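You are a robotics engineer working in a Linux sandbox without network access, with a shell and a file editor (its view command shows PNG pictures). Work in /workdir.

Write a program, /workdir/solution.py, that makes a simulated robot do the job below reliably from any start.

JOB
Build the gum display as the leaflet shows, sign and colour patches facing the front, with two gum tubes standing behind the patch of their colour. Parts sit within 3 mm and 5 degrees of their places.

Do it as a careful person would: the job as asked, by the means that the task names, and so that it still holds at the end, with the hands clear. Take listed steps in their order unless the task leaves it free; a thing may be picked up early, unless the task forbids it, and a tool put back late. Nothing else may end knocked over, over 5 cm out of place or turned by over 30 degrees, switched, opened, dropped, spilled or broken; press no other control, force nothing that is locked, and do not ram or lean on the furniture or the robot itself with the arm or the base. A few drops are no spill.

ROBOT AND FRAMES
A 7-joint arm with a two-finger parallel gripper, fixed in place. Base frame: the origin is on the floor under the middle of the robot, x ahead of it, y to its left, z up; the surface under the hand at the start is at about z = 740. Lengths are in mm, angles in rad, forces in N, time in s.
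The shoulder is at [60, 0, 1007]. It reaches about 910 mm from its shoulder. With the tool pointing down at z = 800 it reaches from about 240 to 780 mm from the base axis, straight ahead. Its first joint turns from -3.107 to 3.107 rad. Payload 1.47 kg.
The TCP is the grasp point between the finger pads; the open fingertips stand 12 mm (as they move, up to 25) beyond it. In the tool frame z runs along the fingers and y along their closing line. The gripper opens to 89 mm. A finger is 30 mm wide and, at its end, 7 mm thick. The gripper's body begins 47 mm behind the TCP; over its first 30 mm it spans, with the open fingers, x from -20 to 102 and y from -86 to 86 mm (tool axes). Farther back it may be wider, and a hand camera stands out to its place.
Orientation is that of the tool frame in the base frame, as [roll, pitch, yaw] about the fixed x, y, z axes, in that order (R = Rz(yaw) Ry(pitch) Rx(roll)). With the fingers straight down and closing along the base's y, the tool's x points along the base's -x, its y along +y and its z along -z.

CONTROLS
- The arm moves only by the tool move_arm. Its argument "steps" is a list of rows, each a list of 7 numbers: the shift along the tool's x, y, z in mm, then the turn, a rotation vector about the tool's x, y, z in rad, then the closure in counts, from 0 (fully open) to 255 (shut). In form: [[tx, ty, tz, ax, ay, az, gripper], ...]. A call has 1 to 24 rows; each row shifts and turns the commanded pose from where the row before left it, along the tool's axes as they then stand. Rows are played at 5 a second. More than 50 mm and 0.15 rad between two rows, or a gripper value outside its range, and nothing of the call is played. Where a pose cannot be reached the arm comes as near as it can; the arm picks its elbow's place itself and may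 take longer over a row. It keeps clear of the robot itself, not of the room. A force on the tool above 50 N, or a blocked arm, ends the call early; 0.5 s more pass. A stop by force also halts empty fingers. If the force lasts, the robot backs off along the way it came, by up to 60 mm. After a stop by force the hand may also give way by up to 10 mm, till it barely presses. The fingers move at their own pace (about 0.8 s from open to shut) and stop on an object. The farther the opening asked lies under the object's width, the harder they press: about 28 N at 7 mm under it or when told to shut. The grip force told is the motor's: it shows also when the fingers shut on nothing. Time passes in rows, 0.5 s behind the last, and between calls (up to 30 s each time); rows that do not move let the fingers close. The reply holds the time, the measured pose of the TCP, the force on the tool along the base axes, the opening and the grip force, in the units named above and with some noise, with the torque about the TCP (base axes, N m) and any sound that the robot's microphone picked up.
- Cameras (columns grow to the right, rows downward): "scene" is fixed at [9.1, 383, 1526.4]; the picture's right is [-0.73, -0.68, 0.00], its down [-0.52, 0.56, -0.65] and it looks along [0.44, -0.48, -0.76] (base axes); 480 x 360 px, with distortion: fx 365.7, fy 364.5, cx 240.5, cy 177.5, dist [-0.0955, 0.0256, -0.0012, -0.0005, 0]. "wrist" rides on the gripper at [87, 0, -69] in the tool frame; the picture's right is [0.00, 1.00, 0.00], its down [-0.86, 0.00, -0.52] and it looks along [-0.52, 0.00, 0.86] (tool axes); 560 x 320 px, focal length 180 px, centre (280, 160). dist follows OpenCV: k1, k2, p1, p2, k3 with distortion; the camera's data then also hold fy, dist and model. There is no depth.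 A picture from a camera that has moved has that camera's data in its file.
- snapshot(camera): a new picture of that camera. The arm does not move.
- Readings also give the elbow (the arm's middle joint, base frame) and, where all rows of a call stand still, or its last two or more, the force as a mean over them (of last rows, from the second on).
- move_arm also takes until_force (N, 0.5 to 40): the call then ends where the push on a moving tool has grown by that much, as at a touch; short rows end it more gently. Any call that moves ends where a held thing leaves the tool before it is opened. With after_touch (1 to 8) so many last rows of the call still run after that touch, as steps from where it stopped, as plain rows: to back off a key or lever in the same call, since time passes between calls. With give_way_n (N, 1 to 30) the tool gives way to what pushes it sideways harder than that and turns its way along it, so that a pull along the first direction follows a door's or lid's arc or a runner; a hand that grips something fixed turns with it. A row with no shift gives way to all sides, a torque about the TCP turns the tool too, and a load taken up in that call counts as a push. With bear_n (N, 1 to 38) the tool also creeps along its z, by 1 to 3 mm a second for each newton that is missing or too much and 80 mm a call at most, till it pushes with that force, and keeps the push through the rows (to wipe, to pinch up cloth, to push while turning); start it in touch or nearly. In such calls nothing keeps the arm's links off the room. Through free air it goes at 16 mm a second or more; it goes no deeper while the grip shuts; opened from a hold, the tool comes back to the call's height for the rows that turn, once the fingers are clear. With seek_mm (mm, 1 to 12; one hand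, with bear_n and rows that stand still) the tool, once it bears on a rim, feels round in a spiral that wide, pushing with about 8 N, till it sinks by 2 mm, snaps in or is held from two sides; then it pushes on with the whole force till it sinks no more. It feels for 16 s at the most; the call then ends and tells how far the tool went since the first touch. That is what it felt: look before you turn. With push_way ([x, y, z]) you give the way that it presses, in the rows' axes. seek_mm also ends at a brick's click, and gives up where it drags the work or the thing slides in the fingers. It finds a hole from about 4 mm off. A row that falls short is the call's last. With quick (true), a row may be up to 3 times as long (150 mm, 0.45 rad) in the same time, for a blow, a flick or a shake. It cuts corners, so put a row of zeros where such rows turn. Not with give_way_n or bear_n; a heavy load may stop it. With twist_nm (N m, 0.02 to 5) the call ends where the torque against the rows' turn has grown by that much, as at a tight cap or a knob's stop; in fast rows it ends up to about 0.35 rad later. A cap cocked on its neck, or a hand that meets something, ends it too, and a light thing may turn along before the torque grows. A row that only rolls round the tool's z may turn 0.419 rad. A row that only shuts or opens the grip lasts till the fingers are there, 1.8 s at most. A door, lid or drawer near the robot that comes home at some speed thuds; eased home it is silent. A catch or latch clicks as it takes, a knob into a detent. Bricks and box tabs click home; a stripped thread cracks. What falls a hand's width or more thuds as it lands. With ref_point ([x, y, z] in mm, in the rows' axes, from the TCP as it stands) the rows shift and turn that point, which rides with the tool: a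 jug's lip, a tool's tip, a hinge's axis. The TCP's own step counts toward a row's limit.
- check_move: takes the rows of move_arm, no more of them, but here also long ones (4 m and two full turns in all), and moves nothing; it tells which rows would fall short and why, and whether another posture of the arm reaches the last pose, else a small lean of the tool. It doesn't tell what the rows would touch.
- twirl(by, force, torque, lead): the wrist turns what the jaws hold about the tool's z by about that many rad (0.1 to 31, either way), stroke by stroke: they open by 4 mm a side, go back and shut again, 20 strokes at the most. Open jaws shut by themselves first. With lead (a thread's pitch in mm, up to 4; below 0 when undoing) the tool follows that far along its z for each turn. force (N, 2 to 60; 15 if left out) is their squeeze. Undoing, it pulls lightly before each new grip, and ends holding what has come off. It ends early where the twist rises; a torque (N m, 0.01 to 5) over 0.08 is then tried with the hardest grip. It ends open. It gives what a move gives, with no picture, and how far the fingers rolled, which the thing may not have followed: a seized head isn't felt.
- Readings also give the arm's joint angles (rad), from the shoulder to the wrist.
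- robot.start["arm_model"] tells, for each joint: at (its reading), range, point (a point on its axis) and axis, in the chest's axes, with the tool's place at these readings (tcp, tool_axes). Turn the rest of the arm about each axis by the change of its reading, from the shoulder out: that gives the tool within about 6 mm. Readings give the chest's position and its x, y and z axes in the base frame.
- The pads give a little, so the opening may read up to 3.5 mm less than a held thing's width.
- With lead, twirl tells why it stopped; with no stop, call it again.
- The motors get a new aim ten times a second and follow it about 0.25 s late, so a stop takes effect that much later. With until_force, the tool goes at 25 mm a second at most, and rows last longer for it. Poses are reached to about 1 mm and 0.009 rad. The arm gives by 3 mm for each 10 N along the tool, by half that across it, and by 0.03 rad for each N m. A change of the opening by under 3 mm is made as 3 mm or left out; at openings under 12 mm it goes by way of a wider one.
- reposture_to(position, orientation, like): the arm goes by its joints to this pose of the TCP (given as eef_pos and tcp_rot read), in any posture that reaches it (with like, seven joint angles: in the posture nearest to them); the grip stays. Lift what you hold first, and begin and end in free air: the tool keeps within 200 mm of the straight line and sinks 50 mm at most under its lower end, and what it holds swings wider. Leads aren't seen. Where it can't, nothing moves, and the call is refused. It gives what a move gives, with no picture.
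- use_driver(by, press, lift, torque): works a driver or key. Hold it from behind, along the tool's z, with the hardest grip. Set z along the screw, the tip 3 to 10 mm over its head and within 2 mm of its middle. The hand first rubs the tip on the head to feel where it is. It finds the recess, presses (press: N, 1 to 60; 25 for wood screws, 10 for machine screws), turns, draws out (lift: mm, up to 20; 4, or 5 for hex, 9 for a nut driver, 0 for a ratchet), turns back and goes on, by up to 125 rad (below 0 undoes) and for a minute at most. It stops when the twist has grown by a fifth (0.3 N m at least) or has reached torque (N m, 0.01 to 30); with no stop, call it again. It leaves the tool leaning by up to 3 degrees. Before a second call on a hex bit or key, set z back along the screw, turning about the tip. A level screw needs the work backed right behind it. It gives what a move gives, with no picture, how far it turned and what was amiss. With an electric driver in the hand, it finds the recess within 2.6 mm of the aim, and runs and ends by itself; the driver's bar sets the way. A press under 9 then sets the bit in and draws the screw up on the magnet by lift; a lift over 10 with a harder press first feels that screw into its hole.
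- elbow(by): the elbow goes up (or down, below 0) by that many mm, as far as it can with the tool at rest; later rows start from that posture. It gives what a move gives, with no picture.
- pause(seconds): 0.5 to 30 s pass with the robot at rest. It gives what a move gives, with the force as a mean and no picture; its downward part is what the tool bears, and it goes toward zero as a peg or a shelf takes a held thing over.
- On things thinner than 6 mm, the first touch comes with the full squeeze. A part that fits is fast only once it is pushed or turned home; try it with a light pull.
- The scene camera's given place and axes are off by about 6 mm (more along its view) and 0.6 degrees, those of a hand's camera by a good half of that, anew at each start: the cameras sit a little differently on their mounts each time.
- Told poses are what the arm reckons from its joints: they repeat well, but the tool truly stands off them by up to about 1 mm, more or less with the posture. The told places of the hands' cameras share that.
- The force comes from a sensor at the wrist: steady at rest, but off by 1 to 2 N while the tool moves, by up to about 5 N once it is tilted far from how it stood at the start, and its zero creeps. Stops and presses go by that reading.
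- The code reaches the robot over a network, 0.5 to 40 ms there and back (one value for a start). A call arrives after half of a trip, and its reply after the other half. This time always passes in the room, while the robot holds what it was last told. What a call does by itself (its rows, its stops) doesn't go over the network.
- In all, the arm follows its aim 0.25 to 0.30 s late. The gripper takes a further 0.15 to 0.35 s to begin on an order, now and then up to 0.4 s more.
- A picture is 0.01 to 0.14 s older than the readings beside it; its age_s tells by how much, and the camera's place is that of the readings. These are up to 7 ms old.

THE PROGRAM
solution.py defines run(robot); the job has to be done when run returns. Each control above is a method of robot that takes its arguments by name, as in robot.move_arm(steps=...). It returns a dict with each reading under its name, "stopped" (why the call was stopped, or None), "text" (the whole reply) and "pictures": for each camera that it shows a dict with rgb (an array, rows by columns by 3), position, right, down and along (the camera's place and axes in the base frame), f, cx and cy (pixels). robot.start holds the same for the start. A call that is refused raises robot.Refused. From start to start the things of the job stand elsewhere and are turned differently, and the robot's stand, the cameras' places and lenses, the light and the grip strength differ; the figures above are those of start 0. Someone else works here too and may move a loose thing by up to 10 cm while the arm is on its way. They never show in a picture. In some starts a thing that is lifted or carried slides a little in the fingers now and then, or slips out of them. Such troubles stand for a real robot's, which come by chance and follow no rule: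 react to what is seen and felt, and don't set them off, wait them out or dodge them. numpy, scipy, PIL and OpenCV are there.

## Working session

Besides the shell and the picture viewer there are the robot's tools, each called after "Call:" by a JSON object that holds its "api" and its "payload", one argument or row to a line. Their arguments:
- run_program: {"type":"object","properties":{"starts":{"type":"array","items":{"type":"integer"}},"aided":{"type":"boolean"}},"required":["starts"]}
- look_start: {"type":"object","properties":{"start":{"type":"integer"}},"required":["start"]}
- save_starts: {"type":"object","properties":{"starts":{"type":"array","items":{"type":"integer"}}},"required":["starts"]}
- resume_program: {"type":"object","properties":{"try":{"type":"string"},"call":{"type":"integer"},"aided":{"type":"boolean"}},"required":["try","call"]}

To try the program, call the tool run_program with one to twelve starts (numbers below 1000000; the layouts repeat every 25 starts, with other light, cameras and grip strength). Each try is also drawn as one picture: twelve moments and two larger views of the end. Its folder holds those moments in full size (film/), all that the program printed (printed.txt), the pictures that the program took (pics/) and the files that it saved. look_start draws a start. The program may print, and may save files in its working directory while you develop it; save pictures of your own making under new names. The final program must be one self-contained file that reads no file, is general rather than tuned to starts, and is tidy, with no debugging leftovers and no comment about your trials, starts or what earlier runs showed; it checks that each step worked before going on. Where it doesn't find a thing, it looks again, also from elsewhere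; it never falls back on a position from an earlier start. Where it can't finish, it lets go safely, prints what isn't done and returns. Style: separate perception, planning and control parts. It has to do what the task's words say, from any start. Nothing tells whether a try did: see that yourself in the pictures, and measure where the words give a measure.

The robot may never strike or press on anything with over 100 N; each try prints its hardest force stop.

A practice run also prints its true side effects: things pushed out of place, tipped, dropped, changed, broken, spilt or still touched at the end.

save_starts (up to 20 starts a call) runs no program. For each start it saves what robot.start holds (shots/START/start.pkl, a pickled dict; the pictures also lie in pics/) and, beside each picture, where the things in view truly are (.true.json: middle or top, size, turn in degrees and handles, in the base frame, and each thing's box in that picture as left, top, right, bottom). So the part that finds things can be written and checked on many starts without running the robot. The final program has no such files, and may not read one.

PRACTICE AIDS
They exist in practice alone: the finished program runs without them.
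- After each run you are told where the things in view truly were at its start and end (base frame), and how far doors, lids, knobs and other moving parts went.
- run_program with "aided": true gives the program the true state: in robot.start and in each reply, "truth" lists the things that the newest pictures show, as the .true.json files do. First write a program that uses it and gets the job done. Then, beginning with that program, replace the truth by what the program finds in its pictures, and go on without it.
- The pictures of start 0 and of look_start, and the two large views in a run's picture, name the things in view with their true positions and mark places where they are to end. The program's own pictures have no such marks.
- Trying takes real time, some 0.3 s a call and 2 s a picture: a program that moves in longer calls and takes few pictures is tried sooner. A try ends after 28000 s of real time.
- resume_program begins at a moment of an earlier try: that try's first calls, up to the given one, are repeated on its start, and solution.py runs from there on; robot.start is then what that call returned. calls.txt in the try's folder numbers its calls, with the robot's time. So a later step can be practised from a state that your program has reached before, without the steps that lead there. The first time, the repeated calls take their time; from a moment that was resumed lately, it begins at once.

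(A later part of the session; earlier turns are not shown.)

View /workdir/start0/pics/000_scene.png

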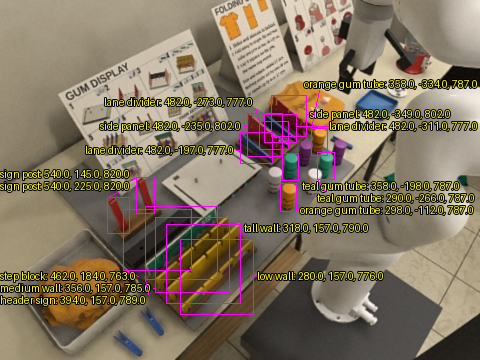

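```bash
cd /workdir && ls runs | tail -30; ls runs/024_start4; cat runs/024_start4/log.txt | sed -n 1,200p | cut -c1-200
```

```text
012_start0
012_start16
012_start19
012_start4
013_start0
014_start0
014_start19
015_start0
015_start19
016_start0
017_start19
017_start2
017_start3
017_start5
018_start3
019_start3
020_start5
021_start5
022_start19
022_start3
023_start1
023_start16
023_start19
023_start4
024_start10
024_start16
024_start23
024_start4
024_start6
024_start9
calls.txt
film
film.png
kept.pkl
log.txt
pics
printed.txt
solution.py
   snap 5
base [(0.99, 166), (0.89, 151), (0.46, 114)]
   snap 8
turns [(0.96, 241), (0.84, 210)]
   snap 11
   snap 14
   snap 17
   snap 20
   snap 23
calibration [-0.34 -3.23  1.47  0.98 -3.44  0.17] rms 0.37
display [487.05 353.83 770.89] 44.9 grey [91.72 90.43 90.82]
   snap 26
   snap 29
move error [-0.72  0.18  1.08 -2.98 -3.   -1.44]
   snap 33
   snap 36
   snap 39
   snap 42
   snap 45
   snap 48
   snap 51
   snap 54
   snap 57
   snap 60
    sign post [328.53 576.65 752.96] 45.89 0.88 219
    sign post [385.04 520.06 752.91] 45.13 0.8 146
    sign post [366.57 540.01 752.89] 41.13 0.1 30
found sign post [ 44.97 269.74 -17.89  -0.02  -0.07   0.99]
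    sign post [385.04 520.06 752.91] 45.13 0.8 146
    sign post [366.57 540.01 752.89] 41.13 0.1 30
    sign post [635.59 198.87 752.89] 130.94 0.16 40
found sign post [ 45.07 189.77 -17.95  -0.01  -0.02   0.23]
    side panel [613.03 209.91 753.47] 44.96 0.73 265
    side panel [694.1  128.72 753.3 ] 44.75 0.79 271
    side panel [681.57 119.23 752.66] 45.5 0.24 109
found side panel [ -12.2  -305.6   -17.62    0.02   -0.02   -0.14]
    side panel [613.03 209.91 753.47] 44.96 0.73 265
    side panel [602.05 198.71 752.64] 45.49 0.31 142
    side panel [615.67 207.17 752.84] -144.39 0.33 101
found side panel [ -12.33 -190.87  -17.44    0.01   -0.01    0.06]
    teal gum tube [499.5  148.68 749.22] -0.0 0.86 189
    teal gum tube [499.79  52.49 749.13] -0.0 0.89 117
    teal gum tube [ 571.25 -107.26  748.9 ] 0.0 0.09 17
found teal gum tube [-203.66 -222.45  -21.84    0.04   -0.03  -44.9 ]
    orange gum tube [403.13 148.48 748.86] 0.0 0.76 202
    orange gum tube [595.66  52.32 749.25] 0.0 0.85 190
    orange gum tube [113.15 670.7  748.93] 0.0 0.23 54
found orange gum tube [-135.86 -290.24  -21.71    0.02   -0.02  -44.9 ]
    purple gum tube [547.44 100.38 749.26] 0.0 0.93 200
    purple gum tube [547.5   16.84 749.1 ] 0.0 0.85 155
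    purple gum tube [531.61  46.64 748.91] -0.0 0.14 24
found purple gum tube [-136.1  -222.16  -21.69    0.03   -0.01  -44.9 ]
    white gum tube [451.12 196.56 749.04] 0.0 0.93 248
    white gum tube [451.25 100.31 749.03] 0.0 0.94 176
    white gum tube [782.26  -6.11 748.88] 0.0 0.2 51
found white gum tube [-204.29 -154.32  -21.93    0.02   -0.03  -44.9 ]
    teal gum tube [499.5  148.68 749.22] -0.0 0.86 189
    teal gum tube [ 571.25 -107.26  748.9 ] 0.0 0.09 17
    teal gum tube [483.41  75.57 748.9 ] 0.0 0.06 7
found teal gum tube [-135.97 -154.1   -21.73    0.04   -0.03  -44.9 ]
    orange gum tube [403.13 148.48 748.86] 0.0 0.76 202
    orange gum tube [113.15 670.7  748.93] 0.0 0.23 54
    orange gum tube [782.54  -5.97 748.9 ] -0.0 0.11 26
found orange gum tube [-204.38  -86.23  -22.1     0.04   -0.02  -44.9 ]
    purple gum tube [547.5   16.84 749.1 ] 0.0 0.85 155
    purple gum tube [531.7   46.57 748.9 ] -0.0 0.14 23
    purple gum tube [538.98 128.22 748.9 ] -0.0 0.06 14
found purple gum tube [-195.02 -281.38  -21.87    0.06   -0.    -44.9 ]
    white gum tube [451.12 196.56 749.04] 0.0 0.93 248
    white gum tube [782.26  -6.11 748.88] 0.0 0.2 51
    white gum tube [812.22 209.21 748.88] 0.0 0.25 27
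found white gum tube [-136.45  -86.05  -21.89    0.06   -0.02  -44.9 ]
    tall wall [219.53 371.65 753.13] 44.82 0.75 289
    tall wall [247.78 400.97 753.25] 44.95 0.54 342
    tall wall [253.28 337.67 752.92] 44.89 0.43 202
found tall wall [-176.93  201.45  -17.8     0.02   -0.02   -0.07]
    header sign [273.41 425.12 752.84] 44.81 0.86 380
    header sign [278.93 419.74 752.81] 44.85 0.51 321
    header sign [268.09 430.43 752.82] 44.88 0.44 330
found header sign [-101.02  201.3   -18.06    0.     -0.01   -0.08]
    medium wall [246.51 398.34 753.16] 44.92 0.81 429
    medium wall [280.19 364.59 752.99] 44.95 0.39 294
    medium wall [253.23 391.6  753.01] 44.92 0.44 341
found medium wall [-138.97  201.31  -17.76    0.11   -0.02    0.02]
    lane divider [666.49 155.28 752.97] 45.16 0.88 252
    lane divider [586.46 237.17 752.98] 45.29 0.85 237
    lane divider [582.99 233.47 752.8 ] 45.46 0.48 219
found lane divider [ -13.01 -267.3   -17.94    0.     -0.01    0.26]
    lane divider [586.46 237.17 752.98] 45.29 0.85 237
    lane divider [582.99 233.47 752.8 ] 45.46 0.48 219
    lane divider [588.42 239.11 753.  ] 45.35 0.48 223
found lane divider [ -11.91 -152.81  -17.93    0.01   -0.01    0.39]
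    lane divider [639.68 182.72 752.93] 45.42 0.93 213
    lane divider [641.74 181.66 752.91] -135.59 0.43 95
    lane divider [646.59 189.31 753.01] 45.33 0.46 161
found lane divider [ -12.64 -228.93  -17.98    0.01   -0.01    0.53]
    low wall [193.84 344.44 753.12] 45.11 0.78 293
    low wall [205.37 333.2  753.09] 45.15 0.45 248
    low wall [180.46 357.48 752.95] 44.95 0.46 198
found low wall [-214.33  200.3   -17.81   -0.04   -0.03    0.21]
    step block [303.33 472.   749.2 ] 42.28 0.86 541
    step block [308.49 465.95 749.06] 42.3 0.5 398
    step block [294.06 481.93 748.99] 42.32 0.4 360
found step block [-46.74 213.39 -21.69   0.04  -0.01  -2.61]
===== side panel [  0. -95. -14.] call 60
grasp [ 5.    0.   73.15] [180.   0.] [15. 15.]
   snap 63
   see side panel [ 0.01  0.68  0.01 -0.1   0.58  0.83] 0.77 60 63 [0.6  0.98 0.94]
   see orange gum tube [-0.73  0.31 -0.   -0.06 -0.02 -0.  ] 0.68 17 19 [0.86 0.5  0.86]
   see purple gum tube [-0.9  -0.22  0.01 -0.14 -0.25 -0.  ] 0.8 16 18 [0.8  0.75 0.85]
   see teal gum tube [0. 0. 0. 0. 0. 0.] 0.0 0 0 [0.8  0.75 0.85]
   see white gum tube [-0.68  0.92  0.    0.06  0.01  0.  ] 0.69 27 30 [0.5  0.86 0.88]
   at grasp [-0.06  0.32  0.03 -0.53 -4.36  0.47]
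   closed 4.7 25.5 [0.4, 0.4, 0.5]
   A
   snap 67
   held [ 0.27 -0.28  0.01  0.02 -0.01  0.5 ] 0.68 69
   snap 72
   display [0.51 0.54 0.  ] -1.26 0.96 327
   slide 0.0 7.45
   held [-0.    0.01  0.    0.93 -0.02  0.09] 0.67 74
   stopped: 77 stopped in row 12: touch [558.1 290.5 830.7] [-0.1, -0.2, 1.2] 4.7
   gap 0.79 [-0.1, -0.2, 1.2] [-0.08  0.2  -0.78 -0.57 -0.67 -4.29]
   snap 81
   display [ 0.17 -0.19  0.  ] 1.94 0.97 302
   placed [-0.22 -0.32  0.41 -2.79  2.69 -1.47] 0.71 61 [0.5  0.98 0.93]
===== side panel [  0.  95. -14.] call 81
grasp [ 5.    0.   73.15] [180.   0.] [15. 15.]
   snap 84
   see side panel [ 0.33  1.77  0.01  0.25  0.04 -2.08] 0.73 95 99 [0.5  0.99 0.95]
   see orange gum tube [-0.8   1.61 -0.   -0.12  0.26  0.  ] 0.88 23 25 [0.88 0.89 0.89]
   see purple gum tube [-0.42  0.49  0.   -0.04 -0.01 -0.  ] 0.69 14 15 [0.5  0.88 0.88]
   see purple gum tube [-1.19  1.28  0.   -0.13 -0.12  0.  ] 0.58 1 1 [0.5  0.5  0.67]
   at grasp [-0.26  0.72  0.06  1.09 -1.95  0.02]
   closed 4.7 26.0 [0.5, 0.3, 0.3]
   A
   snap 88
   held [ 0.32 -0.19  0.    1.88 -0.01  0.94] 0.7 74
   snap 94
   display [-0.04 -0.98  0.  ] 0.42 0.92 288
   slide 0.0 7.45
   held [ 0.    0.07  0.    0.99  0.08 -0.21] 0.69 73
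   stopped: 97 stopped in row 6: touch [423.9 424.  841.2] [-0.5, 0.2, 0.0] 4.7
   gap 11.22 [-0.5, 0.2, 0.0] [ -0.8   -0.28 -11.21   0.72   4.01  -3.08]
   SEEK gap 0.42 [0.4, 0.6, 7.7] [-1.41 -0.18 -0.41  2.71  9.04  3.89]
move error [ 2.51  1.19 -6.52 -5.01  8.02  1.94]
   snap 103
   display [-1.31 -0.33  0.  ] 2.0 0.81 283
   placed [-0.04  0.5   0.34 -3.12  4.14 -4.67] 0.76 58 [0.6  0.96 0.92]
===== step block [24.  0.  0.] call 103
grasp [ 4.78 15.   35.59] [-90.    11.46] [5.96 6.63]
   snap 106
   see step block [-0.76  0.4  -0.04  0.33 -0.03 -2.23] 0.96 141 142 [0.99 0.94 0.99]
   at grasp [-0.6   0.51  0.58  2.54 -4.49  2.52]
   closed 40.3 26.6 [0.4, -0.2, 1.1]
   stopped: 111 stopped in row 4: the held thing left the tool [296.1 487.3 906.3] [-0.6, -0.1, 1.1] 0.0
DROPPED at [296.1 487.3 906.3] from [302.51 471.78 749.16]
   snap 114
   snap 117
   snap 120
   snap 123
   snap 126
    step block [302.01 470.71 749.02] 42.04 0.89 375
    step block [296.44 476.85 748.97] 42.01 0.45 279
    step block [307.85 464.16 748.96] 41.96 0.42 260
found step block [-47.4  214.51 -21.88   0.03   0.01  -3.03]
grasp [ 4.78 15.   35.59] [-90.    11.46] [5.96 6.09]
   snap 129
   see step block [-0.08  0.23 -0.02 -0.45  0.1   1.29] 0.98 139 139 [0.99 0.97 0.99]
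   at grasp [ 0.62  0.66 -0.25 -2.63 -3.64 -2.48]
   closed 40.3 26.9 [-0.3, 0.0, 0.7]
move error [-0.78 -1.19  1.17 -0.59  3.05 -0.06]
   stopped: 138 stopped in row 8: touch [462.3 349.4 810.2] [0.8, 0.0, 0.4] 39.1
   staged 3.71
   snap 142
   staged at [ 1.92 -0.26 -0.03 -0.    0.   -0.  ] 0.97
grasp [ 0.    0.   30.07] [90.  0.] [6.9  7.13]
   snap 146
   see step block [ 0.04 -0.2   0.06  1.78 -0.06 -0.44] 0.98 155 156 [0.98 0.97 0.99]
   see teal gum tube [0. 0. 0. 0. 0. 0.] 0.0 0 0 [0.98 0.97 0.99]
   see white gum tube [-0.41 -0.41 -0.02  0.48  0.03 -0.  ] 0.83 114 127 [0.98 0.78 0.89]
   at grasp [ 0.25  0.47 -0.2   3.55 -2.6  -3.15]
   closed 38.1 26.5 [0.4, 0.5, 0.7]
   A
   snap 150
   held [ 0.18 -0.45  0.06  0.29  0.06 -3.21] 0.92 150
   snap 155
   display [1.01 0.69 0.  ] -1.99 0.79 308
   slide 0.17 11.38
   held [-0.   -0.06  0.    0.07 -0.01  0.78] 0.16 39
   line up 0.66
   stopped: 163 stopped in row 18: touch [504.8 370.8 805.4] [0.1, 0.1, 0.8] 38.1
   gap 4.09 [0.1, 0.1, 0.8] [ 0.01 -0.58 -4.09  3.23 -1.34 -1.69]
   snap 167
   display [-0.14  0.25  0.  ] -0.03 0.78 330
   placed [ 0.05 -0.15  0.52  1.71 -0.26  0.54] 0.98 154 [0.99 0.97 0.99]
   stopped: 169 stopped in row 14: touch [504.4 371.5 823. ] [0.8, 0.3, 0.7] 0.0
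   PRESS True -0.17
===== tall wall [48.  0.  0.] call 170
grasp [ 0.    0.   68.62] [90.  0.] [15. 15.]
```

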